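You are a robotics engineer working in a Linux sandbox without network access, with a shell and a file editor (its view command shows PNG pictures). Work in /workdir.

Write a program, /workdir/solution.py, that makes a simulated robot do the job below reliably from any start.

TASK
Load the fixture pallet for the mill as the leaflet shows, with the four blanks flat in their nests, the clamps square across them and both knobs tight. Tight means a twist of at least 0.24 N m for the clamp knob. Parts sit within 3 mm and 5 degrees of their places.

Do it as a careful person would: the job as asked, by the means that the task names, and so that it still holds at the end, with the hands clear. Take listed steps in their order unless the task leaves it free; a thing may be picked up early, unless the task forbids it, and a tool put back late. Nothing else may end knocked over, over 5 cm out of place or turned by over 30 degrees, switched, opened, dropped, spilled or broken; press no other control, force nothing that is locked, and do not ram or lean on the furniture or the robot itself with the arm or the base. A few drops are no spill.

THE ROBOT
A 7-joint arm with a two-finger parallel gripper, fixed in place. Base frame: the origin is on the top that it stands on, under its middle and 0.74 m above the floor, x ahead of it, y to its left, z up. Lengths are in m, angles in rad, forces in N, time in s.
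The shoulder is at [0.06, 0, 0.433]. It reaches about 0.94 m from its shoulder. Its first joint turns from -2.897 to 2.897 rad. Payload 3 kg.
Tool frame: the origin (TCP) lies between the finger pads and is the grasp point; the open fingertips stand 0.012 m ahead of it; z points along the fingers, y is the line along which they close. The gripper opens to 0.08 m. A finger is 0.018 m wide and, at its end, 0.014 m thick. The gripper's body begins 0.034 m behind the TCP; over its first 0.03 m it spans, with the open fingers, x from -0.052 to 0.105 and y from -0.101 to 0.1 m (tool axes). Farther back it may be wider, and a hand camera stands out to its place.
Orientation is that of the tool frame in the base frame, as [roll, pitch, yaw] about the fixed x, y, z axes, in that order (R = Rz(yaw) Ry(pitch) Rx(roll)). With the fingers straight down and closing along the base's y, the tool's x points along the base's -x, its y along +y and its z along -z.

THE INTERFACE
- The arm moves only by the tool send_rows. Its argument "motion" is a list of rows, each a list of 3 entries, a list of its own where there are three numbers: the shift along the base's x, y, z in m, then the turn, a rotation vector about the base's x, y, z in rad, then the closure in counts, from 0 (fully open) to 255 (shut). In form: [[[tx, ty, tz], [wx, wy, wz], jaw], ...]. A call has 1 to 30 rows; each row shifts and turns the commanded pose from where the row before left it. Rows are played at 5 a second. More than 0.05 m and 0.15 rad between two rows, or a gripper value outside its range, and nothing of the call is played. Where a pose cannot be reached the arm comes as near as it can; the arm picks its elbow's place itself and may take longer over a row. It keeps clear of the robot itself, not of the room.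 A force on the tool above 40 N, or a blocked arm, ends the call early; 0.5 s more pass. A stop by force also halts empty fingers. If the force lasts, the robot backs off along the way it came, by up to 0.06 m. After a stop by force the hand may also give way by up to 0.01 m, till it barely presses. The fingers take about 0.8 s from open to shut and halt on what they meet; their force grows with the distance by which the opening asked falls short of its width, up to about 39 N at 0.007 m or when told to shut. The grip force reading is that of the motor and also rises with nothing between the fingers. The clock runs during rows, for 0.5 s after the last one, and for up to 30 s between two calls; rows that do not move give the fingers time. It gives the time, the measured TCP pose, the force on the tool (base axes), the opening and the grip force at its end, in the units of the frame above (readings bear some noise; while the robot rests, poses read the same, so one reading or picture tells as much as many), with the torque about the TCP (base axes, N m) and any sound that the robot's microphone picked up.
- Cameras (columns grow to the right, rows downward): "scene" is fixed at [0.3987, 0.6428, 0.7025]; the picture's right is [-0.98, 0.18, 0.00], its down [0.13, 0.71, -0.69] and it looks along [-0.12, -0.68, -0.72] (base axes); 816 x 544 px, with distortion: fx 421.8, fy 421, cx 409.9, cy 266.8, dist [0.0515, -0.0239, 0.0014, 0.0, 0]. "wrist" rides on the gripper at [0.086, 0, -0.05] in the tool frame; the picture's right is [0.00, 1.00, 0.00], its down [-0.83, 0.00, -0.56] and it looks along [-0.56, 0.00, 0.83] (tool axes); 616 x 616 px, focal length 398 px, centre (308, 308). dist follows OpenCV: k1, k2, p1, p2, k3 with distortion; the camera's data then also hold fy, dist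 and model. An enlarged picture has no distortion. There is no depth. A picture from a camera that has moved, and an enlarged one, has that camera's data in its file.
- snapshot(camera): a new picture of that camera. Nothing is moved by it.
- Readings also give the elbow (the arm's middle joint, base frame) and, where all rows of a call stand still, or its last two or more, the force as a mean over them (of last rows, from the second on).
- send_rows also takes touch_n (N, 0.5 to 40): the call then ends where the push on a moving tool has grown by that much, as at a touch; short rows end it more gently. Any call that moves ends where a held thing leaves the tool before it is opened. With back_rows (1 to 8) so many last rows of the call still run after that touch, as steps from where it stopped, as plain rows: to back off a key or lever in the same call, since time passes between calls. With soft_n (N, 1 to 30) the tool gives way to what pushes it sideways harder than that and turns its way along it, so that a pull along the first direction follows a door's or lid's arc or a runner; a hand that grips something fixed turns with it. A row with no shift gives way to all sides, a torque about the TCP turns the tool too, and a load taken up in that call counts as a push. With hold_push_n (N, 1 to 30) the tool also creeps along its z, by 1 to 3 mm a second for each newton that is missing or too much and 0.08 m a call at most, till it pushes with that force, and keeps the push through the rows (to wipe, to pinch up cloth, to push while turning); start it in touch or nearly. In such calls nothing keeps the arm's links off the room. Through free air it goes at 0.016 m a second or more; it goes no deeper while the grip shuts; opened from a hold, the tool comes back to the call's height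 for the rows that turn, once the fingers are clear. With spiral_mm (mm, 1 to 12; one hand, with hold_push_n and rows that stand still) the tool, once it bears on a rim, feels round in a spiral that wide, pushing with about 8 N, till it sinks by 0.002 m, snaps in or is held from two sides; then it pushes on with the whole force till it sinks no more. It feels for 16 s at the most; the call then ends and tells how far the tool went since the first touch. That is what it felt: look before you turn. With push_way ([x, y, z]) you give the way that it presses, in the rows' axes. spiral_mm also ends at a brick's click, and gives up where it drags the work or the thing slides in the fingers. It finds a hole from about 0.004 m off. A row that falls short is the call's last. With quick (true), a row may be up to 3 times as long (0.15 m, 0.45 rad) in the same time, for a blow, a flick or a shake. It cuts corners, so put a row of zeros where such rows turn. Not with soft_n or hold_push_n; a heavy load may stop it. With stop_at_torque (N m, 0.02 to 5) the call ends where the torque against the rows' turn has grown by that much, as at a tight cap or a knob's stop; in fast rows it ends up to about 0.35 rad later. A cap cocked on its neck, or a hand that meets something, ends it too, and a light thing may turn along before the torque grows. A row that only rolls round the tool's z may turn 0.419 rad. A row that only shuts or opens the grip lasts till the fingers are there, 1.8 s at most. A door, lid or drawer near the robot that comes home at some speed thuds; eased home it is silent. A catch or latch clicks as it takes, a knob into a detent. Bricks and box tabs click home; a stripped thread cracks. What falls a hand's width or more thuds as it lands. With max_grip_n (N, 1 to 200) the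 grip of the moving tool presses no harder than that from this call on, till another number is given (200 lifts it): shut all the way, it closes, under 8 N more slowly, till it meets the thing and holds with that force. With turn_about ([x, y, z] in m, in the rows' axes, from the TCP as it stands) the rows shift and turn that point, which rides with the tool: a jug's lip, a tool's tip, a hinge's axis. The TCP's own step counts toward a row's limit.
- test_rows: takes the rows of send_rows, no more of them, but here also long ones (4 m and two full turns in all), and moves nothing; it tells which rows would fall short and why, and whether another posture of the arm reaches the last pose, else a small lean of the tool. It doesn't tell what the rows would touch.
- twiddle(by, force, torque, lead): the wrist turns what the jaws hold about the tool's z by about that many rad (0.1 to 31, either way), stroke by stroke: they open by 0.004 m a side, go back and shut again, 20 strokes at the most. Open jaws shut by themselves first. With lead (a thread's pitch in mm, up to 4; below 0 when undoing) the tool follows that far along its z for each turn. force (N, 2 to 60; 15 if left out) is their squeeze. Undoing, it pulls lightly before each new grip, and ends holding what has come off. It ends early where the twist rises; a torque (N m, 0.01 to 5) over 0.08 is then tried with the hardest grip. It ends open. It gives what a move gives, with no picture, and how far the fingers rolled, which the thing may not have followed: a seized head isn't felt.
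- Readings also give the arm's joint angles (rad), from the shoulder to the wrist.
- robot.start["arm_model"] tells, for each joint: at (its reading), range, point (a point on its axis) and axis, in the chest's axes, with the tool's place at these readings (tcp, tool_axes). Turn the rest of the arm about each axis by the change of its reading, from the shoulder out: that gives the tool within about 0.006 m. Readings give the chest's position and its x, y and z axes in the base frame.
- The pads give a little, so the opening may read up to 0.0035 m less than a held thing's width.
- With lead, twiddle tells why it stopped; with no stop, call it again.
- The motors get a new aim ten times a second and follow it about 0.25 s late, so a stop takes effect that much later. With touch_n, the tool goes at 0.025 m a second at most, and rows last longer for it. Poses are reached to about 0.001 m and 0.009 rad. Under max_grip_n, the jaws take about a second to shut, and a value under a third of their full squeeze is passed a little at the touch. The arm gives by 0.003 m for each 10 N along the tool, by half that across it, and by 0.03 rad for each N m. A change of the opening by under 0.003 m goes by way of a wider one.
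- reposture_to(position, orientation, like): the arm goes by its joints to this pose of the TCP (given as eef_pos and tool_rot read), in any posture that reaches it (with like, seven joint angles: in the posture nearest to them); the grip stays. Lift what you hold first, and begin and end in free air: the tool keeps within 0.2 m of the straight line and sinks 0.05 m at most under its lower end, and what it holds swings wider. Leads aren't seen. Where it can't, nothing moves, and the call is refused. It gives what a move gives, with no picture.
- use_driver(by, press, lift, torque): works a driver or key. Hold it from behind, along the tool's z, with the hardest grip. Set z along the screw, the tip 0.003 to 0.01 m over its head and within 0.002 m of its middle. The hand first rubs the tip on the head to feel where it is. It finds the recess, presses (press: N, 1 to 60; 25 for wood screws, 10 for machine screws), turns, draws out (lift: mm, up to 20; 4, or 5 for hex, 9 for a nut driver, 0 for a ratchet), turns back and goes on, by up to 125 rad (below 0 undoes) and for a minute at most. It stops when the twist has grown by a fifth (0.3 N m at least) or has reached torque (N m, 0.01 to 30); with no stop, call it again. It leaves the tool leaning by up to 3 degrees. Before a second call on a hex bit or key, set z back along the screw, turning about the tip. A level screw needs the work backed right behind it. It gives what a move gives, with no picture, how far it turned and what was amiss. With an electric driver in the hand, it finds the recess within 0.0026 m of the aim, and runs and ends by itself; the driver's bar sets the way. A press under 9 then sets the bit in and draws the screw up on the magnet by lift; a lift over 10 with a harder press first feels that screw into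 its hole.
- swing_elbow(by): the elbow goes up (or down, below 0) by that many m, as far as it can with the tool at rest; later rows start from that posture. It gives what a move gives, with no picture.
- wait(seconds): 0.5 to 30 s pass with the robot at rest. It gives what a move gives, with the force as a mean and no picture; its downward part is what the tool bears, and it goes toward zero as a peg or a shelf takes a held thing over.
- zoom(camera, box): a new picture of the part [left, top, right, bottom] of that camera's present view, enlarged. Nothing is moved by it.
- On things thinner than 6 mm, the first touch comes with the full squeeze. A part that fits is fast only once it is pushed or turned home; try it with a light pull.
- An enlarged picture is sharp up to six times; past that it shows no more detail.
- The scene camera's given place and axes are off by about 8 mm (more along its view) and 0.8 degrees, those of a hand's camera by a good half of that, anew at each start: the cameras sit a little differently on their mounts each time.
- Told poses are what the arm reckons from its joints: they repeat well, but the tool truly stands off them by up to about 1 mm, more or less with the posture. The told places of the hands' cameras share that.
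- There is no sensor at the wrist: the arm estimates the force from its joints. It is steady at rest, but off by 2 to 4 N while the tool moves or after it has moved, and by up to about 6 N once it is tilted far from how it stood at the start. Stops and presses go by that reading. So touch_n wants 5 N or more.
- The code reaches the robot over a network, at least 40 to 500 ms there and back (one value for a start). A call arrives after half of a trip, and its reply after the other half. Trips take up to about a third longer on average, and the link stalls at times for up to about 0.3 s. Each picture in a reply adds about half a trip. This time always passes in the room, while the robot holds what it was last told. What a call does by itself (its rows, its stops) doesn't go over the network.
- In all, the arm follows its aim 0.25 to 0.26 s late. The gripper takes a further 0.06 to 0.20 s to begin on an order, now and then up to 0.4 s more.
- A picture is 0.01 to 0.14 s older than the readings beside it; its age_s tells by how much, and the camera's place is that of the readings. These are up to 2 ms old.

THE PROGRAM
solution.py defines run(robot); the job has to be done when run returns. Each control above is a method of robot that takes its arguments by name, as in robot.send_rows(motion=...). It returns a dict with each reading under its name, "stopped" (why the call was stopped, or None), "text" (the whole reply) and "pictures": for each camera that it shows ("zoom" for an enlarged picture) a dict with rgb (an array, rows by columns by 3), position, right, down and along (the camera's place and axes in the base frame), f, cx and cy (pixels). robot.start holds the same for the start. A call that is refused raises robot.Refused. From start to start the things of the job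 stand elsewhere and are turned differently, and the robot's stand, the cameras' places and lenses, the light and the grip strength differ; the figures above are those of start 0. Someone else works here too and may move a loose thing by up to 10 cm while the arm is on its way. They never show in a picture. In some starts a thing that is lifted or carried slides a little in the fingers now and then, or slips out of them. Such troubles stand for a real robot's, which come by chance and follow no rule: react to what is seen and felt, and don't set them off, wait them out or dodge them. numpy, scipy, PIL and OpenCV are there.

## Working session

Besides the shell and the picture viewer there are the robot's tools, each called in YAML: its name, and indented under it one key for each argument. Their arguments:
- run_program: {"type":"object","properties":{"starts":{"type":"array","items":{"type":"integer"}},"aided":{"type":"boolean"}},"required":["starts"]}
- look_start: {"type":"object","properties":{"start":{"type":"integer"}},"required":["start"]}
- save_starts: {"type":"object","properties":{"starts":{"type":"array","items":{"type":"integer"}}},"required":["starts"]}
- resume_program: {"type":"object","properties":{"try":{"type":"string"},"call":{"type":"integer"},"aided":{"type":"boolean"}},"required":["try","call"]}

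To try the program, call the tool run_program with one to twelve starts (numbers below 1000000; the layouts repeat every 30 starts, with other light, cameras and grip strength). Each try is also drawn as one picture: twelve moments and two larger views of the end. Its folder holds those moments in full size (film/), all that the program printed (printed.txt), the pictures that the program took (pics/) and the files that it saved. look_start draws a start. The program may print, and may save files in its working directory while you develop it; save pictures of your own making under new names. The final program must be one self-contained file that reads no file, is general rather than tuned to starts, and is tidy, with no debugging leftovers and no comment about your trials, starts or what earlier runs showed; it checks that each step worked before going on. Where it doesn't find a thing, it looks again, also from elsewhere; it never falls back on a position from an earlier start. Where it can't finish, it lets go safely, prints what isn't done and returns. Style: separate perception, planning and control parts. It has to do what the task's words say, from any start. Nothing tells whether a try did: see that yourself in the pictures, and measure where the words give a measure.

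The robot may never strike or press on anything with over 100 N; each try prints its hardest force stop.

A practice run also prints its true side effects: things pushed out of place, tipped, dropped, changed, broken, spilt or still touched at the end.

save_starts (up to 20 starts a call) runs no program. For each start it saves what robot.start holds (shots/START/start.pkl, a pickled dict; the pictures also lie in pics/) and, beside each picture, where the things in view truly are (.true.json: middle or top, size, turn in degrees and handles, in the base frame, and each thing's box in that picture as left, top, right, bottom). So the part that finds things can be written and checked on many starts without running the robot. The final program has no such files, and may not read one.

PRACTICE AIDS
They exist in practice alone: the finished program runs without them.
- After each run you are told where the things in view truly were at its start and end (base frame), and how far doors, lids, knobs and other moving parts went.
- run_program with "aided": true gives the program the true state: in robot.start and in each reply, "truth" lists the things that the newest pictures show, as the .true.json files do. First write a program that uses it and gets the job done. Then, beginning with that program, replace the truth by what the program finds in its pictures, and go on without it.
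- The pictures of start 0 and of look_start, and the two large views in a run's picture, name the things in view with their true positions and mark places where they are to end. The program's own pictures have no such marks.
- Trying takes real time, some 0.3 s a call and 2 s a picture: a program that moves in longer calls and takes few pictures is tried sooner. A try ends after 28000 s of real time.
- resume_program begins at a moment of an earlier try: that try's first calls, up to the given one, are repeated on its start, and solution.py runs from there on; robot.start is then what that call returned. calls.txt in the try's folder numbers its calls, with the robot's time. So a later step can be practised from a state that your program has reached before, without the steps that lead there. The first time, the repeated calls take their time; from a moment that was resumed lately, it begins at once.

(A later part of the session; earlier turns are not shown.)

```bash
cd /workdir/dev; cat p3_planning.py
```

```text
# ======================================================================================
# Planning: what stands where, how to grip a part, and how to get there
# ======================================================================================

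@dataclass(eq=False)
class Thing:
    kind: Kind
    pose: np.ndarray
    fitted: bool = False


@dataclass(eq=False)
class Seat:
    """A part's place in the pallet's frame (mm), and how far above it the part first meets its guide."""
    kind: Kind
    x: float
    y: float
    z: float
    lead_in: float
    yaw: float = 0.0
    thing: Thing = None

    def pose(self, pallet):
        return pallet @ level_pose(self.x * MM, self.y * MM, self.z * MM, self.yaw)

    def goal_near(self, pallet, pose):
        """Of the poses in which the part is home, the one that is most like the given one."""
        return min(alike(self.pose(pallet), self.kind.period), key=lambda goal: np.abs(goal - pose).sum())

    def holds(self, pallet, kind, pose):
        """Whether a part at that pose is home."""
        off = inverse(self.goal_near(pallet, pose)) @ pose
        rise = apply(off, filling(kind.boxes))[:, 2] - filling(kind.boxes)[:, 2]
        return (kind is self.kind and np.linalg.norm(off[:2, 3]) < 2.5 * MM and np.abs(rise).max() < 2.2 * MM
                and (not kind.period or abs(yaw_of(off)) < 3.5 * DEG))


STOCK = {RACK: 1, NEST_BAR: 2, CLAMP: 2, POST: 1, BLANK: 4, KNOB: 2, COLLAR: 2, PIN: 4}


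def leaflet_steps():
    """The seats of the leaflet's steps, in its order."""
    studs = (STUD_X, -STUD_X)
    return ([Seat(PIN, x, y, 6, 14) for x, y in CORNERS]
            + [Seat(NEST_BAR, 0, HOLE_Y, 20, 14), Seat(NEST_BAR, 0, -HOLE_Y, 20, 14, np.pi)]
            + [Seat(POST, 0, 0, 12, 8)]
            + [Seat(BLANK, x, 0, 32, 6, np.pi / 2) for x in NEST_X]
            + [Seat(CLAMP, x, 0, 44, STUD_TOP - 44) for x in studs]
            + [Seat(COLLAR, x, 0, 58, STUD_TOP - 58) for x in studs]
            + [Seat(KNOB, x, 0, 68, STUD_TOP - 68) for x in studs])


class Bench:
    """What is known of the work place."""

    def __init__(self):
        self.pallet = None
        self.things = []
        self.leaflet = []       # as boxes, with the wall behind it

    @property
    def level(self):
        return self.pallet[2, 3] if self.pallet is not None else 0.0

    def loose(self, kind):
        return [thing for thing in self.things if thing.kind.upright is kind and not thing.fitted]

    def lacks(self, kind):
        return sum(thing.kind.upright is kind for thing in self.things) < STOCK[kind]

    def is_on_mat(self, thing):
        return lean_of(thing.pose) < 5 * DEG and thing.pose[2, 3] < self.level + 4 * MM

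    def boxes(self, but=None):
        boxes = placed(self.pallet, PALLET.boxes) if self.pallet is not None else []
        for thing in self.things:
            if thing is not but:
                boxes += placed(thing.pose, thing.kind.boxes)
        return boxes + self.leaflet

    def taken(self, kind, pose):
        """Whether a part at that pose would be inside something known, other than a pin in its rack."""
        rack = next(iter(self.loose(RACK)), None) if kind is PIN else None
        point = apply(pose, [(0, 0, 3 * MM)])
        return any(box_distance(box, point)[0] < 2 * MM for box in self.boxes(but=rack))

    def holders(self, seat):
        """The poses at which a hole or a stud may have caught a part that fell."""
        if seat.kind is PIN:
            holes = [rack.pose @ pose_of((x * MM, 0, RACK_FLOOR)) for rack in self.loose(RACK) for x in RACK_X]
            return [seat.pose(self.pallet)] + [hole for hole in holes if not self.taken(PIN, hole)]
        heights = np.arange(0, seat.lead_in + 1, 1.5) if seat.kind in (COLLAR, KNOB) else [0]
        return [shifted(seat.pose(self.pallet), height * MM * UP) for height in heights]

    def move_pallet(self, pose):
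        for thing in self.things:
            if thing.fitted:
                thing.pose = pose @ inverse(self.pallet) @ thing.pose
        self.pallet = pose


def stance(position, heading, tilt=0.0):
    """The tool with its fingers down, its camera looking toward the heading, the fingers tilted that way."""
    return level_pose(*position, heading) @ pose_of(turn=(0, np.pi - tilt, 0))


def bearing_of(point):
    return np.arctan2(point[1] - SHOULDER[1], point[0] - SHOULDER[0])


def bench_point(bearing, reach):
    return np.array([SHOULDER[0] + reach * np.cos(bearing), SHOULDER[1] + reach * np.sin(bearing), 0])


def standoff(tool, distance=0.06):
    """The tool drawn back along its fingers."""
    return shifted(tool, -distance * tool[:3, 2])


def heading_of(tool):
    return np.arctan2(-tool[0, 1], tool[1, 1])


def wrist_turn(tool):
    """The heading as the last joint has to give it, counted from straight away from the shoulder."""
    return wrap(heading_of(tool) - bearing_of(tool[:3, 3]) - 45 * DEG) + 45 * DEG


def viewpoint(point, distance, heading, tilt):
    """The tool's pose that has the point in the middle of the picture."""
    tool = stance((0, 0, 0), heading, tilt)
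    return shifted(tool, point - apply(tool @ NOMINAL_MOUNT, (0, 0, distance)))


def reach_margin(tool):
    """Roughly how far the pose is inside the arm's reach, in m."""
    flange = tool[:3, 3] - 0.207 * tool[:3, 2]
    outward = flange - SHOULDER
    outward -= (outward @ tool[:3, 2]) * tool[:3, 2]
    wrist = flange - 0.088 * outward / np.linalg.norm(outward) - SHOULDER
    turn = wrist_turn(tool)
    return min(0.719 - np.linalg.norm(wrist), np.linalg.norm(wrist[:2]) - 0.11,
               0.1 * (turn + 112 * DEG), 0.1 * (202 * DEG - turn))


@cache
def finger_skin(opening):
    return skin(finger_boxes(opening), 5 * MM)


BODY_SKIN = skin(HAND_BODY, 9 * MM)
OPEN_HAND_SKIN = np.vstack([BODY_SKIN, skin(finger_boxes(0.08), 12 * MM)])


def clearance(points, boxes, level=-np.inf):
    """The least distance from the points to the boxes and to the bench top at that level (0.05 m at most)."""
    middle = points.mean(axis=0, keepdims=True)
    spread = np.linalg.norm(points - middle, axis=1).max()
    near = [box for box in boxes if box_distance(box, middle)[0] < spread + 0.05]
    return min([0.05, points[:, 2].min() - level] + [box_distance(box, points).min() for box in near])


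@dataclass
class Handling:
    """How a kind is held: the fingertips' height over its underside, and where along it they may be (mm)."""
    tips: float
    play: float                 # the open fingers' gap on each side
    offsets: tuple = (0,)
    tilts: tuple = (0,)
    pace: float = 0.7           # of the arm's usual speed, as it is carried


HANDLING = {PIN: Handling(16.5, 5, pace=0.35), NEST_BAR: Handling(3, 3, (0, 8, -8, 20, -20, 35, -35)),
            POST: Handling(18, 5, pace=0.5), BLANK: Handling(2, 3, (28, -28, 36, -36, 44, -44), (0, 6, 11, 16)),
            CLAMP: Handling(2, 5), COLLAR: Handling(2, 5), KNOB: Handling(7, 5)}
HANDLING.update({lie: Handling(max(1.3, lie.size[2] / 2 - 9), 5, pace=0.4) for kind in HANDLING for lie in kind.toppled})

# A fallen part is stood up by taking it with the hand laid far back, and putting it down with the hand laid forward.
TURNING_TILT = -52 * DEG
TURNING_HOLDS = {LYING_PIN: (11, 0, 15.8), LYING_POST: (8, 0, 17), KNOB_ON_EDGE: (14, 0, 19), KNOB_ON_HEAD: (6, 0, 16)}


@dataclass
class Grip:
    hold: np.ndarray            # the tool in the part's frame
    width: float                # of the part between the pads
    opening: float              # of the fingers as they come and go
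    cost: float

    def for_part(self, figures):
        """Six figures meant for fingers that close along the part's y, as they hold for this grip."""
        return np.array(figures)[[1, 0, 2, 4, 3, 5]] if abs(self.hold[0, 1]) > 0.9 else figures


def grips(kind, offsets, tilts, rises=(0,), lengthwise=False):
    """Ways to grip a part from above, the fingers closing along its y, or lengthwise along its x."""
    handling = HANDLING[kind]
    width = kind.length if lengthwise else kind.width
    headings = (0, np.pi) if kind.period > np.pi else (0,)
    plays = (handling.play, 1.7 if kind.period else 2.5)
    for heading, offset, tilt, rise, play in product(headings, offsets, tilts, rises, plays):
        lean = abs(tilt) * DEG
        height = (handling.tips + rise) * MM + FINGERTIP * np.cos(lean) + 9 * MM * np.sin(lean)
        hold = level_pose(0, 0, 0, heading + lengthwise * np.pi / 2) @ stance((offset * MM, 0, height), 0, tilt * DEG)
        yield Grip(hold, width, width + 2 * play * MM,
                   abs(offset) / 20 + abs(tilt) / 10 + rise / 2 + lengthwise + (play < handling.play))


def usual_grips(kind):
    return list(grips(kind, HANDLING[kind].offsets, HANDLING[kind].tilts))


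def rib_grips():
    """Grips on a nest bar's middle rib. They are shallow, but the hand takes no room beside the bar."""
    return [Grip(stance((0, -7 * MM, 12.8 * MM + FINGERTIP), heading), RIB_WIDTH, RIB_WIDTH + 7 * MM, 6.0)
            for heading in (-np.pi / 2, np.pi / 2)]


def turning_grips(kind):
    return [Grip(stance(np.array(TURNING_HOLDS[kind]) * MM, 0, TURNING_TILT), kind.width, kind.width + 10 * MM, 0.0)
            for _ in range(kind in TURNING_HOLDS)]


def all_grips(kind):
    """Grips that will do to bring a part to a free spot."""
    far = np.clip(kind.size[0] / 2 - 9, 5, 69) if kind.period else 0
    tilts, rises = (0, -15, -28, -40, 15, 28), (0, 0.3 * (kind.waist / MM - HANDLING[kind].tips))
    choices = list(grips(kind, sorted({0, far / 2, -far / 2, far, -far}), tilts, rises))
    if kind.period and kind.length < 0.06:
        choices += grips(kind, (0, 5, -5), tilts, rises, lengthwise=True)
    return choices + (rib_grips() if kind is NEST_BAR else [])


def strain(bench, thing, tool, opening):
    """What it costs to have the open hand at that pose: near nothing with room all round, inf if it can't be."""
    margin = reach_margin(tool)
    if margin < 0.004:
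        return np.inf
    boxes, body, fingers = bench.boxes(but=thing), apply(tool, BODY_SKIN), apply(tool, finger_skin(opening))
    if clearance(body, [PLATFORM]) < 10 * MM or clearance(fingers, boxes, bench.level) < -0.5 * MM:
        return np.inf
    body_room = clearance(body, boxes, bench.level)
    if body_room < -1 * MM:
        return np.inf
    finger_room = clearance(fingers + 4 * MM * UP, boxes)
    return (4 * np.exp(-finger_room / (2 * MM)) + 4 * np.exp(-body_room / (4 * MM)) + 4 * np.exp(-margin / 0.02)
            + abs(wrist_turn(tool)) / np.pi)


@dataclass
class Move:
    """A part taken with a grip and put down at a goal."""
    thing: Thing
    start: np.ndarray           # the part's pose, turned as the grip takes it
    grip: Grip
    cost: float
    goal: np.ndarray = None

    @property
    def pick(self):
        return self.start @ self.grip.hold

    @property
    def path(self):
        return [standoff(self.pick), self.pick, *retreat(self.pick)]


@dataclass
class Stroke:
    """The shut fingertips brought down on a part, or beside it, and moved by a level shift."""
    thing: Thing
    tool: np.ndarray
    shift: np.ndarray
    press: float                # how much farther down they may feel for the part's top
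    cost: float

    @property
    def path(self):
        end = shifted(self.tool, self.shift)
        return [standoff(self.tool), self.tool, end, *retreat(end)]


@dataclass
class Place:
    """A pose at which to put a part down, and the hand's path in doing so and in taking it again."""
    pose: np.ndarray
    path: list
    cost: float


def ranked(choices):
    return sorted((choice for choice in choices if np.isfinite(choice.cost)), key=lambda choice: choice.cost)


def picks(bench, thing, choices):
    """The ways to take a part with one of the grips, the best first."""
    return ranked(Move(thing, start, grip, grip.cost + strain(bench, thing, start @ grip.hold, grip.opening))
                  for grip in choices for start in alike(thing.pose, thing.kind.period))


def moves_to_seat(bench, thing, seat):
    """Ways to take an upright part straight to its seat, the best first."""
    kind = seat.kind
    beside = kind is NEST_BAR and apart(thing.pose, seat.pose(bench.pallet)) < 0.06
    moves = []
    for grip in usual_grips(kind) + (rib_grips() if beside else []) if thing.kind is kind else ():
        takes = picks(bench, thing, [grip])
        for goal in alike(seat.pose(bench.pallet), kind.period) if takes else ():
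            put = goal @ grip.hold
            cost = strain(bench, thing, put, grip.opening)
            moves += [replace(take, goal=goal, cost=take.cost + cost + abs(wrist_turn(put) - wrist_turn(take.pick)) / 6)
                      for take in takes]
    return ranked(moves)


def is_cramped(bench, thing, seat):
    """Whether the hand has no room at the seat with any of the usual grips."""
    return all(np.isinf(strain(bench, thing, goal @ grip.hold, grip.opening))
               for grip in usual_grips(seat.kind) for goal in alike(seat.pose(bench.pallet), seat.kind.period))


def strokes(bench, thing, point, shift, press, cost):
    """Ways to have the lowest of the shut fingertips at the point, and to move them by the shift."""
    for turn, tilt in product((0, 45, -45, 90, 180), (0, -25, -43, 25, 40)):
        tool = stance((0, 0, 0), bearing_of(point) + turn * DEG, tilt * DEG)
        tips = apply(tool, finger_skin(0.0))
        tool = shifted(tool, point - tips[tips[:, 2] < tips[:, 2].min() + 0.1 * MM].mean(axis=0))
        hardest = max(strain(bench, thing, shifted(tool, shift * fraction), 0.0) for fraction in (0, 0.5, 1))
        yield Stroke(thing, tool, shift, press, cost + abs(tilt) / 25 + hardest)


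def drags(bench, thing):
    """Ways to draw a part to where it has more room, by pressing lightly on its top. The best come first."""
    kind, boxes = thing.kind, bench.boxes(but=thing)
    body = apply(thing.pose, skin(kind.boxes, 8 * MM)) + 4 * MM * UP
    ways = []
    for length, angle in product((0.06, 0.025), np.arange(0, 360, 30) * DEG):
        shift = length * np.array([np.cos(angle), np.sin(angle), 0])
        rooms = [clearance(body + shift * fraction, boxes) for fraction in (0, 0.15, 0.4, 0.7, 1)]
        reach = np.linalg.norm((thing.pose[:3, 3] + shift - SHOULDER)[:2])
        if min(rooms) > min(rooms[0], 2 * MM) - 1 * MM:
            ways.append((60 * max(abs(reach - 0.45) - 0.15, 0) - 100 * min(rooms[-1], 0.03) - 10 * length, shift))
    far = max(0.0, min(kind.length / 2 - 0.012, 0.069))
    return ranked(stroke for cost, shift in sorted(ways, key=lambda way: way[0])[:3] for offset in {0.0, far, -far}
                  for stroke in strokes(bench, thing, apply(thing.pose, (offset, 0, kind.height)), shift,
                                        3 * MM, cost + 30 * abs(offset)))


def tip_overs(bench, thing):
    """Ways to push a part that stands on its edge back onto its underside, the best first."""
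    kind, choices = thing.kind, []
    depth = abs(kind.way_back @ (kind.length, kind.width, 0))
    for pose in alike(thing.pose, kind.period):
        way = pose[:3, :3] @ kind.way_back * (1, 1, 0)
        body = apply(pose, skin(kind.boxes, 8 * MM)) + 4 * MM * UP
        if min(clearance(body + way * kind.height * fraction, bench.boxes(but=thing)) for fraction in (0.5, 1, 1.3)) > 0:
            point = apply(pose, (kind.height - 4 * MM) * UP) - way * (depth / 2 + 0.021)
            choices += strokes(bench, thing, point, way * (0.012 + kind.height), 0.0, 0.0)
    return ranked(choices)


def resting_places(bench, thing, hold, opening, points, room):
    """Places on the bare mat at which a part is easy to take again, the best first."""
    kind = thing.kind
    reach = np.linalg.norm(points[:, :2] - SHOULDER[:2], axis=1)
    merit = np.minimum(room, kind.length / 2 + 0.05) - np.maximum(np.abs(reach - 0.46) - 0.06, 0)
    merit -= 0.03 * np.linalg.norm(points - thing.pose[:3, 3], axis=1)
    merit[room < max(kind.width, kind.height) / 2 + 0.02] = -np.inf
    places, outside = [], skin(kind.boxes, 12 * MM)
    while len(places) < 100 and np.isfinite(merit.max()):
        spot = points[merit.argmax()]
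        for pose in alike(level_pose(*spot), 0):
            put = pose @ hold
            body = clearance(apply(pose, outside), bench.boxes(but=thing))
            cost = strain(bench, thing, put, opening) - 100 * merit.max() - 30 * body if body > 10 * MM else np.inf
            path = [shifted(put, 0.015 * UP), put, standoff(put)]
            if np.isfinite(cost) and kind in TURNING_HOLDS:
                cost, path = min(((cost + strain(bench, thing, start @ grip.hold, grip.opening),
                                   path + Move(thing, start, grip, 0.0).path)
                                  for grip in turning_grips(kind) for start in alike(pose, kind.period or np.pi / 2)),
                                 key=lambda choice: choice[0])
            places += ranked([Place(pose, path, cost)])
        merit[np.linalg.norm(points - spot, axis=1) < 0.05] = -np.inf
    return ranked(places)


def overview(bench, point, distance):
    """The tool's pose for a picture from above, as near to straight over the point as there is room for."""
    reach = np.linalg.norm(point[:2] - SHOULDER[:2])
    tilt = np.interp(reach, (0.15, 0.35, 0.55, 0.85), (-50, -34, -28, 0)) * DEG
    for extra in np.arange(0, 0.25, 0.04):
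        tool = viewpoint(point, distance + extra, bearing_of(point), tilt)
        if clearance(apply(tool, OPEN_HAND_SKIN), bench.boxes() + [PLATFORM]) > 25 * MM:
            break
    return tool


def search_spots(bench, centre):
    """The point, and rings of points round it that are on the bench and within sight of the hand."""
    rings = [centre + radius * np.array([np.cos(angle), np.sin(angle), 0]) for radius, count in ((0.23, 6), (0.44, 12))
             for angle in bearing_of(centre) + np.pi + np.arange(count) * 2 * np.pi / count]
    return [centre] + [spot for spot in rings if 0.15 < spot[0] and np.linalg.norm((spot - SHOULDER)[:2]) < 0.88
                       and clearance(spot[None] + 0.1 * UP, bench.leaflet) > 0.01]


def side_views(bench, point, distance, side):
    """The tool's poses for a picture of the point aslant from the left (1) or the right (-1), the best first."""
    for extra, turn, tilt in product((0, 0.06, 0.14), (65, 90, 45, 25, 140), (-6, -18, 8, -45)):
        tool = viewpoint(point, distance + extra, bearing_of(point) + side * turn * DEG, tilt * DEG)
        if reach_margin(tool) > 0.015 and clearance(apply(tool, OPEN_HAND_SKIN),
                                                    bench.boxes() + [PLATFORM, COLUMN]) > 25 * MM:
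            yield tool


def between(start, end, fractions):
    """Poses on the way between two, turning the way that the last joint allows."""
    swing = wrist_turn(end) - wrist_turn(start)
    swing = (wrap(swing) if abs(swing) > 330 * DEG else swing) + bearing_of(end[:3, 3]) - bearing_of(start[:3, 3])
    rest = turn_between(start, level_pose(0, 0, 0, -swing) @ end)
    poses = []
    for fraction in fractions:
        pose = level_pose(0, 0, 0, swing * fraction) @ pose_of(turn=rest * fraction) @ start
        pose[:3, 3] = start[:3, 3] + fraction * (end[:3, 3] - start[:3, 3])
        poses.append(pose)
    return poses


def extent_of(start, end):
    """How far it is from one pose to the other, in m and rad."""
    tenth = between(start, end, [0.1])[0]
    return np.linalg.norm(end[:3, 3] - start[:3, 3]), 10 * np.linalg.norm(turn_between(start, tenth))


def at_height(tool, height):
    return shifted(tool, UP * max(0.0, height - tool[2, 3]))


def room_along(start, end, shape, boxes):
    """The least clearance of points that ride with the tool, on the way from one pose to the other."""
    shift, turn = extent_of(start, end)
    sweep = shift + turn * np.linalg.norm(shape[:, :2], axis=1).max() + 1e-6
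    least, fraction = np.inf, 0.0
    while fraction < 1:
        room = clearance(apply(between(start, end, [fraction])[0], shape), boxes)
        least, fraction = min(least, room), fraction + max(room - 5 * MM, 10 * MM) / sweep
    return least


def routes(bench, start, end, held=None, load=None):
    """Lists of waypoints from one pose to another, the lowest first: up, across where there is room, and down.

    `load` is the pose of the held thing in the tool's frame.
    """
    boxes = bench.boxes(but=held) + [PLATFORM]
    shape = np.vstack([BODY_SKIN, skin(finger_boxes(0.04), 12 * MM)]
                      + ([apply(load, skin(held.kind.boxes, 12 * MM))] if held else []))
    tight = []
    for lift, inward in product((0.04, 0.06, 0.1, 0.16, 0.24, 0.34)[0 if held else 2:], (0, 0.08)):
        across = [shifted(pose, UP * max(0.0, lift - apply(pose, shape)[:, 2].min())) for pose in (start, end)]
        if inward:
            middle = between(*across, [0.5])[0]
            bearing = bearing_of(middle[:3, 3])
            away = np.sign(np.linalg.norm(middle[:2, 3] - SHOULDER[:2]) - 0.42)
            across.insert(1, shifted(middle, -away * inward * np.array([np.cos(bearing), np.sin(bearing), 0])))
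        room = min(room_along(first, second, shape, boxes) for first, second in zip(across, across[1:]))
        if room > 14 * MM:
            yield across + [end]
        elif room > 2 * MM:
            tight.append((room, across + [end]))
    yield from (waypoints for _, waypoints in sorted(tight, key=lambda route: -route[0]))


def retreat(tool):
    """Waypoints that lift a gripped part clear: straight up at first, then the way that the hand came."""
    raised = shifted(tool, 12 * MM * UP)
    return [raised, standoff(raised, 12 * MM + 0.07 * np.linalg.norm(tool[:2, 2]))]
```

```bash
cd /workdir/dev; cat p4_control.py; cat sum.sh; cat drop.py
```

```text
# ======================================================================================
# Control: rows for the arm, the fingers and the camera
# ======================================================================================

class Setback(Exception):
    """A try at a step went wrong; the step may be tried again."""


class Missing(Setback):
    """A part is not where it should be, and has to be looked for round that place."""

    def __init__(self, thing, why):
        super().__init__(f'the {thing.kind.name} {why}')
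        self.thing = thing


class Arm:
    """Sends rows, and keeps track of the pose last commanded (aim) and the pose last read (tool)."""
    ROW_SHIFT, ROW_TURN = 0.045, 0.14
    SHUT = 255

    def __init__(self, robot):
        self.robot, self.camera = robot, Camera()
        self.jaw = 0
        self._note(robot.start)
        self.aim = self.tool

    def _note(self, reply):
        self.tool = pose_of(reply['eef_pos'], Rotation.from_euler('xyz', reply['tool_rot']).as_rotvec())
        self.opening, self.force = reply['grip_width'], np.array(reply['ft_force'])
        self.joints = np.array(reply['joint angles'])
        return reply

    def _rows(self, poses):
        return [[(end[:3, 3] - start[:3, 3]).tolist(), turn_between(start, end).tolist(), self.jaw]
                for start, end in zip([self.aim] + poses, poses)]

    def play(self, poses, **options):
        """Goes through the poses, a row each. Returns why it was stopped, or None."""
        for first in range(0, len(poses), 30):
            part = poses[first:first + 30]
            reply = self._note(self.robot.send_rows(motion=self._rows(part), **options))
            shift, turn = self.tool[:3, 3] - part[-1][:3, 3], turn_between(part[-1], self.tool)
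            if reply['stopped'] or np.linalg.norm(shift) > 12 * MM or np.linalg.norm(turn) > 0.08:
                self.aim = self.tool
                return reply['stopped'] or 'fell short'
            if np.linalg.norm(shift) > 2.5 * MM or np.linalg.norm(turn) > 0.02:
                self.aim = self.tool
            else:
                self.aim = between(part[-1], self.tool, [0.35])[0]
        return None

    def glide(self, waypoints, pace=1.0, **options):
        """Goes straight from waypoint to waypoint, easing in and out of each."""
        poses = []
        for start, end in zip([self.aim] + waypoints, waypoints):
            shift, turn = extent_of(start, end)
            if shift < 1e-5 and turn < 1e-4:
                continue
            rows = int(np.ceil(max(shift / self.ROW_SHIFT, turn / self.ROW_TURN) / pace))
            steps = np.r_[0.3, 0.7, np.ones(rows - 1), 0.6, 0.25] if rows > 1 else np.ones(2)
            poses += between(start, end, np.cumsum(steps) / steps.sum())
        return self.play(poses + [waypoints[-1]], **options)

    def creep(self, end, step, touch):
        """Goes slowly in a straight line and stops at a touch of so many newtons."""
        rows = max(1, int(np.ceil(extent_of(self.aim, end)[0] / step)))
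        return self.play(between(self.aim, end, np.arange(1, rows + 1) / rows), touch_n=touch)

    def feel_in(self, push, spiral):
        """Presses down and feels round for the hole that the held part just misses."""
        self.call('send_rows', motion=self._rows([self.aim] * 2), hold_push_n=push, spiral_mm=spiral,
                  push_way=[0, 0, -1])

    def settle(self, end, within=0.6 * MM):
        """Takes up what is left of the error at a pose in free air."""
        for _ in range(3):
            if (np.linalg.norm(end[:2, 3] - self.tool[:2, 3]) < within
                    and np.linalg.norm(turn_between(self.tool, end)) < 0.007):
                return
            self.aim = between(self.aim, self.tool, [0.6])[0]
            self.play([end, end])

    def can_follow(self, waypoints):
        poses = [pose for start, end in zip([self.aim] + waypoints, waypoints)
                 for pose in between(start, end, np.linspace(0, 1, int(extent_of(start, end)[1] / 1.0) + 2)[1:])]
        try:
            return not self.robot.test_rows(motion=self._rows(poses)).get('would fall short')
        except self.robot.Refused:
            return False

    def unwind(self):
        """Rolls the hand till the last joint is back in the middle of its range."""
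        angle = -self.joints[6]
        self.play([self.aim @ level_pose(0, 0, 0, angle * fraction)
                   for fraction in np.linspace(0, 1, int(abs(angle) / self.ROW_TURN) + 2)[1:]])

    def set_opening(self, opening):
        """Sets the fingers for the rows to come."""
        self.jaw = int(np.clip(round(self.SHUT * (1 - opening / 0.08)), 0, self.SHUT))

    def work_fingers(self, opening):
        """Opens or shuts the fingers with the arm at rest."""
        self.set_opening(opening)
        self._note(self.robot.send_rows(motion=self._rows([self.aim] * 3)))

    def call(self, control, **arguments):
        """Runs one of the robot's own routines, which leaves the hand wherever it ends."""
        reply = self._note(getattr(self.robot, control)(**arguments))
        self.aim = self.tool
        return reply

    def look(self):
        return View(self.camera, self.robot.snapshot(camera='wrist')['pictures']['wrist'], self.tool, self.opening)


class Handler:
    """Takes parts, carries them and puts them in, and checks each of these by sight and touch."""
    TIGHT = 0.4             # N m, well over the 0.24 N m asked for
    THREAD_LEAD = 1.25      # mm

    def __init__(self, arm, bench):
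        self.arm, self.bench = arm, bench
        self.held = None        # the thing in the fingers,
        self.load = None        # its pose in the tool's frame,
        self.grip = None        # and how it was taken
        self.blocked = []       # poses that the fingers were kept from reaching

    def way_to(self, end, beyond=()):
        """Waypoints to a pose that the arm can follow, and go on from through those beyond; None if there are none."""
        choices = islice(routes(self.bench, self.arm.tool, end, self.held, self.load), 3 if beyond else 10)
        return next((way for way in choices if self.arm.can_follow([*way, *beyond])), None)

    def choose(self, choices):
        """The first of the moves, strokes or places whose path the arm can follow, or None."""
        tried = []
        for choice in choices:
            start, contact, *rest = choice.path
            if len(tried) < 30 and not any(np.allclose(contact, pose, atol=3 * MM) for pose in tried + self.blocked):
                tried.append(contact)
                if self.way_to(start, [contact, *rest]):
                    return choice
        return None

    def travel(self, end):
        """Moves through free air."""
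        way = self.way_to(end)
        if not way:
            self.stand_tall()
            way = self.way_to(end)
        if not way:
            raise Setback('the arm finds no way')
        stopped = self.arm.glide(way, HANDLING[self.held.kind].pace if self.held else 1.0)
        self.check_hold()
        if stopped:
            raise Setback(f'the arm was stopped on its way: {stopped}')

    def stand_tall(self):
        """Draws the hand back and up, and brings the arm into its plainest posture."""
        arm = self.arm
        arm.glide([standoff(arm.aim)], 0.4)
        arm.glide([at_height(arm.aim, 0.25)], 0.4)
        self.check_hold()
        bearing = bearing_of(self.bench.pallet[:3, 3]) if self.bench.pallet is not None else 0.0
        pose = stance(bench_point(bearing, 0.4) + 0.3 * UP, bearing)
        try:
            arm.call('reposture_to', position=pose[:3, 3].tolist(), like=[bearing, 0, 0, 2.4, 0, 0.7, 0],
                     orientation=Rotation.from_matrix(pose[:3, :3]).as_euler('xyz').tolist())
        except arm.robot.Refused:
            arm.call('swing_elbow', by=0.3)
        self.check_hold()

    def look_down_on(self, point, distance):
        if not self.held:
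            self.arm.set_opening(0.08)
        self.travel(overview(self.bench, point, distance))
        return self.arm.look()

    def look_round(self, point, distance):
        """Pictures of a point from above and, where the arm gets there, from two sides."""
        views = [self.look_down_on(point, distance)]
        for side in (1, -1):
            tool = next(filter(self.way_to, islice(side_views(self.bench, point, distance, side), 8)), None)
            if tool is not None:
                self.travel(tool)
                views.append(self.arm.look())
        return views

    def check_hold(self):
        """Follows the held part, and raises Missing if the fingers no longer stand at its width."""
        if self.held:
            self.held.pose = self.arm.tool @ self.load
            if not -4.5 * MM < self.arm.opening - self.grip.width < 2.5 * MM:
                raise Missing(self.release(), 'is not in the fingers')

    def release(self):
        """Opens the fingers and draws them back."""
        arm, thing, self.held = self.arm, self.held, None
        arm.work_fingers(max(self.grip.opening, arm.opening))
        arm.glide([standoff(arm.aim)], 0.4)
        return thing

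    def reach_for(self, tool, gap):
        """Brings the fingers along themselves to a pose, feeling their way over the last stretch."""
        arm, near = self.arm, standoff(tool, gap)
        if not arm.glide([near], 0.4):
            arm.settle(near)
            arm.creep(tool, 3 * MM, 8)
        return np.linalg.norm(arm.tool[:3, 3] - tool[:3, 3])

    def grasp(self, move):
        """Grips the part where a close picture shows it."""
        arm, thing, kind, hold = self.arm, move.thing, move.thing.kind, move.grip.hold
        others = self.bench.boxes(but=thing)
        arm.set_opening(move.grip.opening)
        self.travel(standoff(move.pick))
        fit = fit_level(arm.look(), kind, move.start, 5, others)
        if fit.support < SEEN or abs(wrap(yaw_of(fit.pose) - yaw_of(move.start))) > 15 * DEG:
            raise Missing(thing, 'is not where it was')
        self.grip = move.grip
        if self.reach_for(fit.pose @ hold, (hold[2, 3] - kind.height - 0.018) / hold[2, 2]) > 2.5 * MM:
            self.blocked.append(move.pick)
            self.release()
            raise Missing(thing, 'could not be reached by the fingers')
        arm.work_fingers(0)
        self.held, self.load = thing, inverse(arm.tool) @ fit.pose
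        self.check_hold()
        span = move.grip.for_part((3, 2, 0, 0, 0, 2 if kind.period else 0))
        fit = fit_pose(arm.look(), kind, thing.pose, span, hiders=others)
        if fit.support > SEEN:
            self.load = inverse(arm.tool) @ fit.pose

    def pick(self, move):
        """Grips the part and lifts it clear."""
        self.grasp(move)
        self.arm.glide(retreat(self.arm.aim), 0.3)
        self.check_hold()

    def measure_load(self, slide=8):
        """Sees how the part sits in the fingers by now, having slid by so many mm at most. Returns the picture."""
        view, kind = self.arm.look(), self.held.kind
        span, slack = (3, 0, slide, 0, 6, 0), (0.7, 0.5, 3, 0.3, 2, 0.5 if kind.period else 0)
        fit = fit_pose(view, kind, view.tool @ self.load, self.grip.for_part(span), self.grip.for_part(slack),
                       self.bench.boxes(but=self.held))
        if fit.support < 0.6 * SEEN:
            raise Setback(f'the {kind.name} sits askew in the fingers')
        self.held.pose, self.load = fit.pose, inverse(view.tool) @ fit.pose
        return view

    def line_up(self, seat, goal):
        """Brings the part just over its guide. Returns the tool's pose at which the part will be home."""
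        arm, bench = self.arm, self.bench
        lead_in = seat.lead_in * MM
        self.travel(shifted(goal, (lead_in + 0.016) * UP) @ inverse(self.load))
        view = self.measure_load()
        parts = [box for thing in bench.things for box in placed(thing.pose, thing.kind.boxes)]
        pallet = fit_pose(view, PALLET, bench.pallet, (2, 2, 0, 0, 0, 0), (0.3, 0.3, 0, 0, 0, 0), parts)
        if pallet.samples > 60 and pallet.support < 0.2:
            raise Setback('the pallet is not where it was')
        home = pallet.pose @ inverse(bench.pallet) @ goal @ inverse(self.load)
        entry = shifted(home, (lead_in + 4 * MM) * UP)
        stopped = arm.creep(entry, 4 * MM, 10)
        self.check_hold()
        if stopped:
            raise Setback(f'something is in the way of the {seat.kind.name}')
        arm.settle(entry)
        self.check_hold()
        return home

    def height_left(self, seat, home, goal):
        """How far the part still is over its goal: by the hand's pose, and by a picture where that is in doubt."""
        self.check_hold()
        if abs(self.arm.tool[2, 3] - home[2, 3]) > 1.2 * MM:
            self.measure_load(max(8, seat.lead_in + (home[2, 3] - self.arm.tool[2, 3]) / MM + 2))
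        return self.held.pose[2, 3] - goal[2, 3]

    def insert(self, seat, goal):
        """Lowers the part into its seat till it bears there."""
        arm = self.arm
        for _ in range(3):
            home = self.line_up(seat, goal)
            past_home = shifted(home, -4 * MM * UP)
            arm.creep(past_home, 1.2 * MM, 10)
            left = self.height_left(seat, home, goal)
            if left > 1.5 * MM:
                arm.feel_in(12, 3)
                arm.creep(shifted(arm.aim, (past_home[2, 3] - arm.aim[2, 3]) * UP), 1.2 * MM, 10)
                left = self.height_left(seat, home, goal)
            if abs(left) < 1.5 * MM:
                return
            arm.glide([shifted(arm.aim, (seat.lead_in * MM + 0.01) * UP)], 0.2)
            self.check_hold()
        raise Setback(f'the {seat.kind.name} does not go into its place')

    def set_on(self, seat, goal):
        """Sets the knob on the end of its stud, and keeps the fingers on it."""
        self.arm.creep(self.line_up(seat, goal), 0.7 * MM, 7)
        self.check_hold()

    def tighten(self, goal):
        """Turns the held knob down its stud till it is tight, and lets go."""
        arm, knob, self.held = self.arm, self.held, None
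        home = (goal @ self.grip.hold)[:3, 3]
        knob.pose, tight = goal, False
        for _ in range(8):
            stopped = arm.call('twiddle', by=31, lead=self.THREAD_LEAD, torque=self.TIGHT)['stopped']
            arm.work_fingers(max(arm.opening, KNOB.width + 12 * MM))
            tight = 'torque asked for' in (stopped or '')
            if tight:
                break
            arm.settle(stance((*home[:2], max(arm.tool[2, 3], home[2])), heading_of(arm.tool)))
        arm.glide([standoff(arm.aim)], 0.4)
        arm.unwind()
        if not tight:
            raise Missing(knob, 'did not screw down tight')

    def turn_to(self, goal):
        """Turns the held part on its stud without lifting it, and lets go."""
        self.arm.creep(goal @ inverse(self.load), 2 * MM, 15)
        self.arm.settle(goal @ inverse(self.load))
        self.check_hold()
        self.release()

    def free_ground(self):
        """Looks for bare mat within easy reach."""
        bearing = bearing_of(self.bench.pallet[:3, 3]) - 35 * DEG
        return bare_mat(self.look_down_on(bench_point(bearing, 0.44), 0.45), self.bench.level)

    def set_down(self, ground):
        """Puts the held part down on the mat."""
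        place = self.choose(resting_places(self.bench, self.held, inverse(self.load), self.grip.opening, *ground))
        if not place:
            raise Setback(f'there is no room to put the {self.held.kind.name} down')
        self.put_down(place.pose)

    def put_down(self, goal):
        """Lowers the held part onto level ground, and lets go."""
        self.travel(shifted(goal, 0.015 * UP) @ inverse(self.load))
        self.arm.creep(shifted(goal, -4 * MM * UP) @ inverse(self.load), 1.2 * MM, 7)
        self.check_hold()
        self.held.pose = goal
        self.release()

    def turn_back(self):
        """Counts the held part as what a quarter turn back makes of it, so that it will be put down that way."""
        kind = self.held.kind
        self.held.kind, self.load = kind.righted, self.load @ kind.frame @ inverse(kind.righted.frame)
        self.check_hold()

    def stroke(self, stroke):
        """Draws a part along, or pushes it over, with the shut fingertips."""
        arm = self.arm
        arm.set_opening(0)
        self.travel(standoff(stroke.tool))
        self.blocked.append(stroke.tool)
        arm.creep(standoff(stroke.tool, 6 * MM), 5 * MM, 8)
        if np.linalg.norm(arm.tool[:3, 3] - stroke.tool[:3, 3]) < 8 * MM:
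            arm.creep(shifted(stroke.tool, -stroke.press * UP), 1 * MM, 6)
        arm.creep(shifted(arm.aim, stroke.shift - 0.25 * stroke.press * UP), 4 * MM, 15)
        arm.glide(retreat(arm.aim), 0.4)
        stroke.thing.pose = shifted(stroke.thing.pose, stroke.shift)
#!/bin/bash
# short story of runs
for r in "$@"; do echo "## $r"; awk '/^== /{step=$2} /Setback|Giving|Not done|loaded and|Error|RELAY|DROP|FIND|STROKE|spiral_mm|fell short/{print "  ["step"] " substr($0,1,170)}' $r/dbg.txt; done

# ---- practice harness: lets go of the part at a random moment of the carry
import os
RNG=np.random.default_rng(int.from_bytes(os.urandom(4),'little'))
ARMED=[None]; PHASE=[None]; DROPS=[]; HANDLER=[None]
def phase(cls,name,tag):
    old=getattr(cls,name)
    def g(self,*a,**k):
        PHASE.append(tag)
        try: return old(self,*a,**k)
        finally: PHASE.pop()
    setattr(cls,name,g)
phase(Handler,'pick','lift'); phase(Handler,'line_up','entry'); phase(Handler,'travel','travel')
_play=Arm.play
def play(self,poses,**options):
    h=HANDLER[0]
    if ARMED[0] and h.held and PHASE[-1]==ARMED[0] and (PHASE[-1]!='travel' or 'entry' in PHASE):
        k=int(RNG.integers(2 if ARMED[0]=='lift' else 0,len(poses))); ARMED[0]=None
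        poses=(poses+[poses[-1]]*4)[:k+4]
        if len(poses)>30: _play(self,poses[:-20]); poses=poses[-20:]; k=16
        rows=self._rows(poses); self.set_opening(h.grip.width+7*MM)
        for r in rows[k:]: r[2]=self.jaw
        print('DROP',h.held.kind.name,PHASE[-1],k)
        self._note(self.robot.send_rows(motion=rows)); self.aim=self.tool
        return 'dropped'
    return _play(self,poses,**options)
Arm.play=play
def arm_drop(job,p):
    HANDLER[0]=job.handler; ARMED[0]=str(RNG.choice(['lift','travel','entry'],p=[0.06,0.66,0.28])) if RNG.random()<p else None
```

resume_program:
  try: "018_start12"
  call: 108

```text
start 12: the program ran to its end; ended at 403 s after 115 calls; force stops 0; side effects: none; picture: runs/021_start12/film.png
truly, at the start (base frame, m): nest bar middle [0.431, -0.004, 0.009], turned -46.0 degrees; nest bar middle [0.394, -0.052, 0.009], turned 131.0 degrees; bar blank middle [0.644, 0.44, 0.018], turned -130.0 degrees; bar blank middle [0.693, 0.398, 0.018], turned -130.0 degrees; bar blank middle [0.742, 0.357, 0.018], turned -130.0 degrees; bar blank middle [0.79, 0.316, 0.018], turned -130.0 degrees; dowel pin middle [0.57, 0.325, 0.019], turned -133.0 degrees; dowel pin middle [0.543, 0.296, 0.019], turned -133.0 degrees; dowel pin middle [0.516, 0.266, 0.019], turned -133.0 degrees; dowel pin middle [0.489, 0.237, 0.019], turned -133.0 degrees; setting post middle [0.404, 0.239, 0.019], turned -135.0 degrees; bridge clamp middle [0.242, 0.162, 0.007], turned -140.0 degrees; thrust collar middle [0.374, 0.199, 0.005], turned -117.0 degrees; bridge clamp middle [0.223, 0.002, 0.007], turned -115.0 degrees; thrust collar middle [0.412, 0.171, 0.005], turned -98.0 degrees; clamp knob middle [0.245, -0.073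, 0.011], turned -169.0 degrees
truly, at the end (base frame, m): nest bar middle [0.431, -0.004, 0.009], turned -46.0 degrees; nest bar middle [0.394, -0.052, 0.009], turned 131.0 degrees; bar blank middle [0.644, 0.44, 0.018], turned -130.0 degrees; bar blank middle [0.693, 0.398, 0.018], turned -130.0 degrees; bar blank middle [0.742, 0.357, 0.018], turned -130.0 degrees; bar blank middle [0.79, 0.316, 0.018], turned -130.0 degrees; dowel pin middle [0.614, 0.278, 0.02], turned -135.0 degrees; dowel pin middle [0.43, 0.093, 0.02], turned -150.0 degrees; dowel pin middle [0.553, 0.274, 0.005], turned 133.0 degrees; dowel pin middle [0.716, 0.175, 0.02], turned -150.0 degrees; setting post middle [0.404, 0.239, 0.019], turned -135.0 degrees; bridge clamp middle [0.242, 0.162, 0.007], turned -140.0 degrees; thrust collar middle [0.374, 0.199, 0.005], turned -117.0 degrees; bridge clamp middle [0.223, 0.002, 0.007], turned -115.0 degrees; thrust collar middle [0.412, 0.171, 0.005], turned -98.0 degrees; clamp knob middle [0.245, -0.073, 0.011], turned -169.0 degrees
Giving up: the dowel pin could not be fitted.
Not done: 1 x dowel pin, 2 x nest bar, 1 x setting post, 4 x blank, 2 x bridge clamp, 2 x thrust collar, 2 x clamp knob.
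```

```bash
cd /workdir; head -c 5000 runs/021_start12/dbg.txt; ls runs/021_start12/pics | tail
```

```text
== 3 dowel pin -130.0 -72.5 call 0 cpu 1
  FIND 0 v3 at (573,134) r160 8s: pin#0(554,272,7 l8)0.54 pin#0(519,261,16 l5)0.30 pin#0(571,137,25 l0)0.30
  FIND 1 v3 at (554,272) r15 3s: pin#0(553,273,6 l10)0.38
  FIND 2 v3 at (519,261) r15 3s: pin(516,258,34 l44)0.22
  FIND 3 v3 at (571,137) r15 2s: pin(570,137,26 l26)0.21
stock #0 rack(529,281) bar(394,-52) bar(430,-4) clamp(242,162) clamp(222,2) post(404,239) blank(644,440) blank(692,399) blank(790,316) blank(740,357) knob(354,-99) knob(244,-72) collar(412,172) collar(374,200) pin(515,267)
  pick (515.2 266.7 5.1; 32.3 lean 0.0) hold [ 0.   0.  28.5] dowel pin turn 2 tilt 0 open 20 cost 0.4 put turn -29
    fit #12 dowel pin d [-5.16 -0.2  -0.  ] [-0. -0.  0.] s0.18 n88
Setback: the dowel pin is not where it was.
  FIND 4 v3 at (515,267) r160 7s: pin#0(554,274,4 l12)0.47 pin(515,267,19 l0)0.34 pin(488,237,19 l0)0.31
  FIND 5 v3 at (554,274) r15 3s: pin(554,281,-5 l30)0.40
  FIND 6 v3 at (515,267) r15 2s: pin(515,267,19 l0)0.25
  FIND 7 v3 at (488,237) r15 3s: pin#0(491,231,18 l15)0.28
stock #13 rack(529,281) bar(394,-52) bar(430,-4) clamp(242,162) clamp(222,2) post(404,239) blank(644,440) blank(692,399) blank(790,316) blank(740,357) knob(354,-99) knob(244,-72) collar(412,172) collar(374,200)
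  FIND 8 v3 at (317,150) r160 6s: pin(374,201,7 l16)0.54 pin(412,172,7 l17)0.53 pin(310,37,28 l18)0.47
  FIND 9 v3 at (374,201) r15 3s: pin(375,200,-4 l6)0.49
stock #25 rack(529,281) bar(394,-52) bar(430,-4) clamp(242,162) clamp(222,2) post(404,239) blank(644,440) blank(692,399) blank(790,316) blank(740,357) knob(354,-99) knob(244,-72) collar(412,172) collar(374,200) pin(377,200)
Setback: the dowel pin lies where the fingers cannot get at it.
Setback: the dowel pin lies where the fingers cannot get at it.
Setback: the dowel pin lies where the fingers cannot get at it.
Setback: the dowel pin lies where the fingers cannot get at it.
Setback: the dowel pin lies where the fingers cannot get at it.
Setback: the dowel pin lies where the fingers cannot get at it.
Setback: the dowel pin lies where the fingers cannot get at it.
Setback: the dowel pin lies where the fingers cannot get at it.
Setback: the dowel pin lies where the fingers cannot get at it.
Setback: the dowel pin lies where the fingers cannot get at it.
Setback: the dowel pin lies where the fingers cannot get at it.
Setback: the dowel pin lies where the fingers cannot get at it.
Setback: the dowel pin lies where the fingers cannot get at it.
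Setback: the dowel pin lies where the fingers cannot get at it.
Setback: the dowel pin lies where the fingers cannot get at it.
Setback: the dowel pin lies where the fingers cannot get at it.
Setback: the dowel pin lies where the fingers cannot get at it.
Setback: the dowel pin lies where the fingers cannot get at it.
Setback: the dowel pin lies where the fingers cannot get at it.
Setback: the dowel pin lies where the fingers cannot get at it.
Setback: the dowel pin lies where the fingers cannot get at it.
Setback: the dowel pin lies where the fingers cannot get at it.
Setback: the dowel pin lies where the fingers cannot get at it.
Setback: the dowel pin lies where the fingers cannot get at it.
Setback: the dowel pin lies where the fingers cannot get at it.
Setback: the dowel pin lies where the fingers cannot get at it.
Setback: the dowel pin lies where the fingers cannot get at it.
Setback: the dowel pin lies where the fingers cannot get at it.
Setback: the dowel pin lies where the fingers cannot get at it.
Giving up: the dowel pin could not be fitted.
Not done: 1 x dowel pin, 2 x nest bar, 1 x setting post, 4 x blank, 2 x bridge clamp, 2 x thrust collar, 2 x clamp knob.
END cpu 92
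241_wrist.json
241_wrist.png
245_wrist.json
245_wrist.png
249_wrist.json
249_wrist.png
253_wrist.json
253_wrist.png
257_wrist.json
257_wrist.png
```

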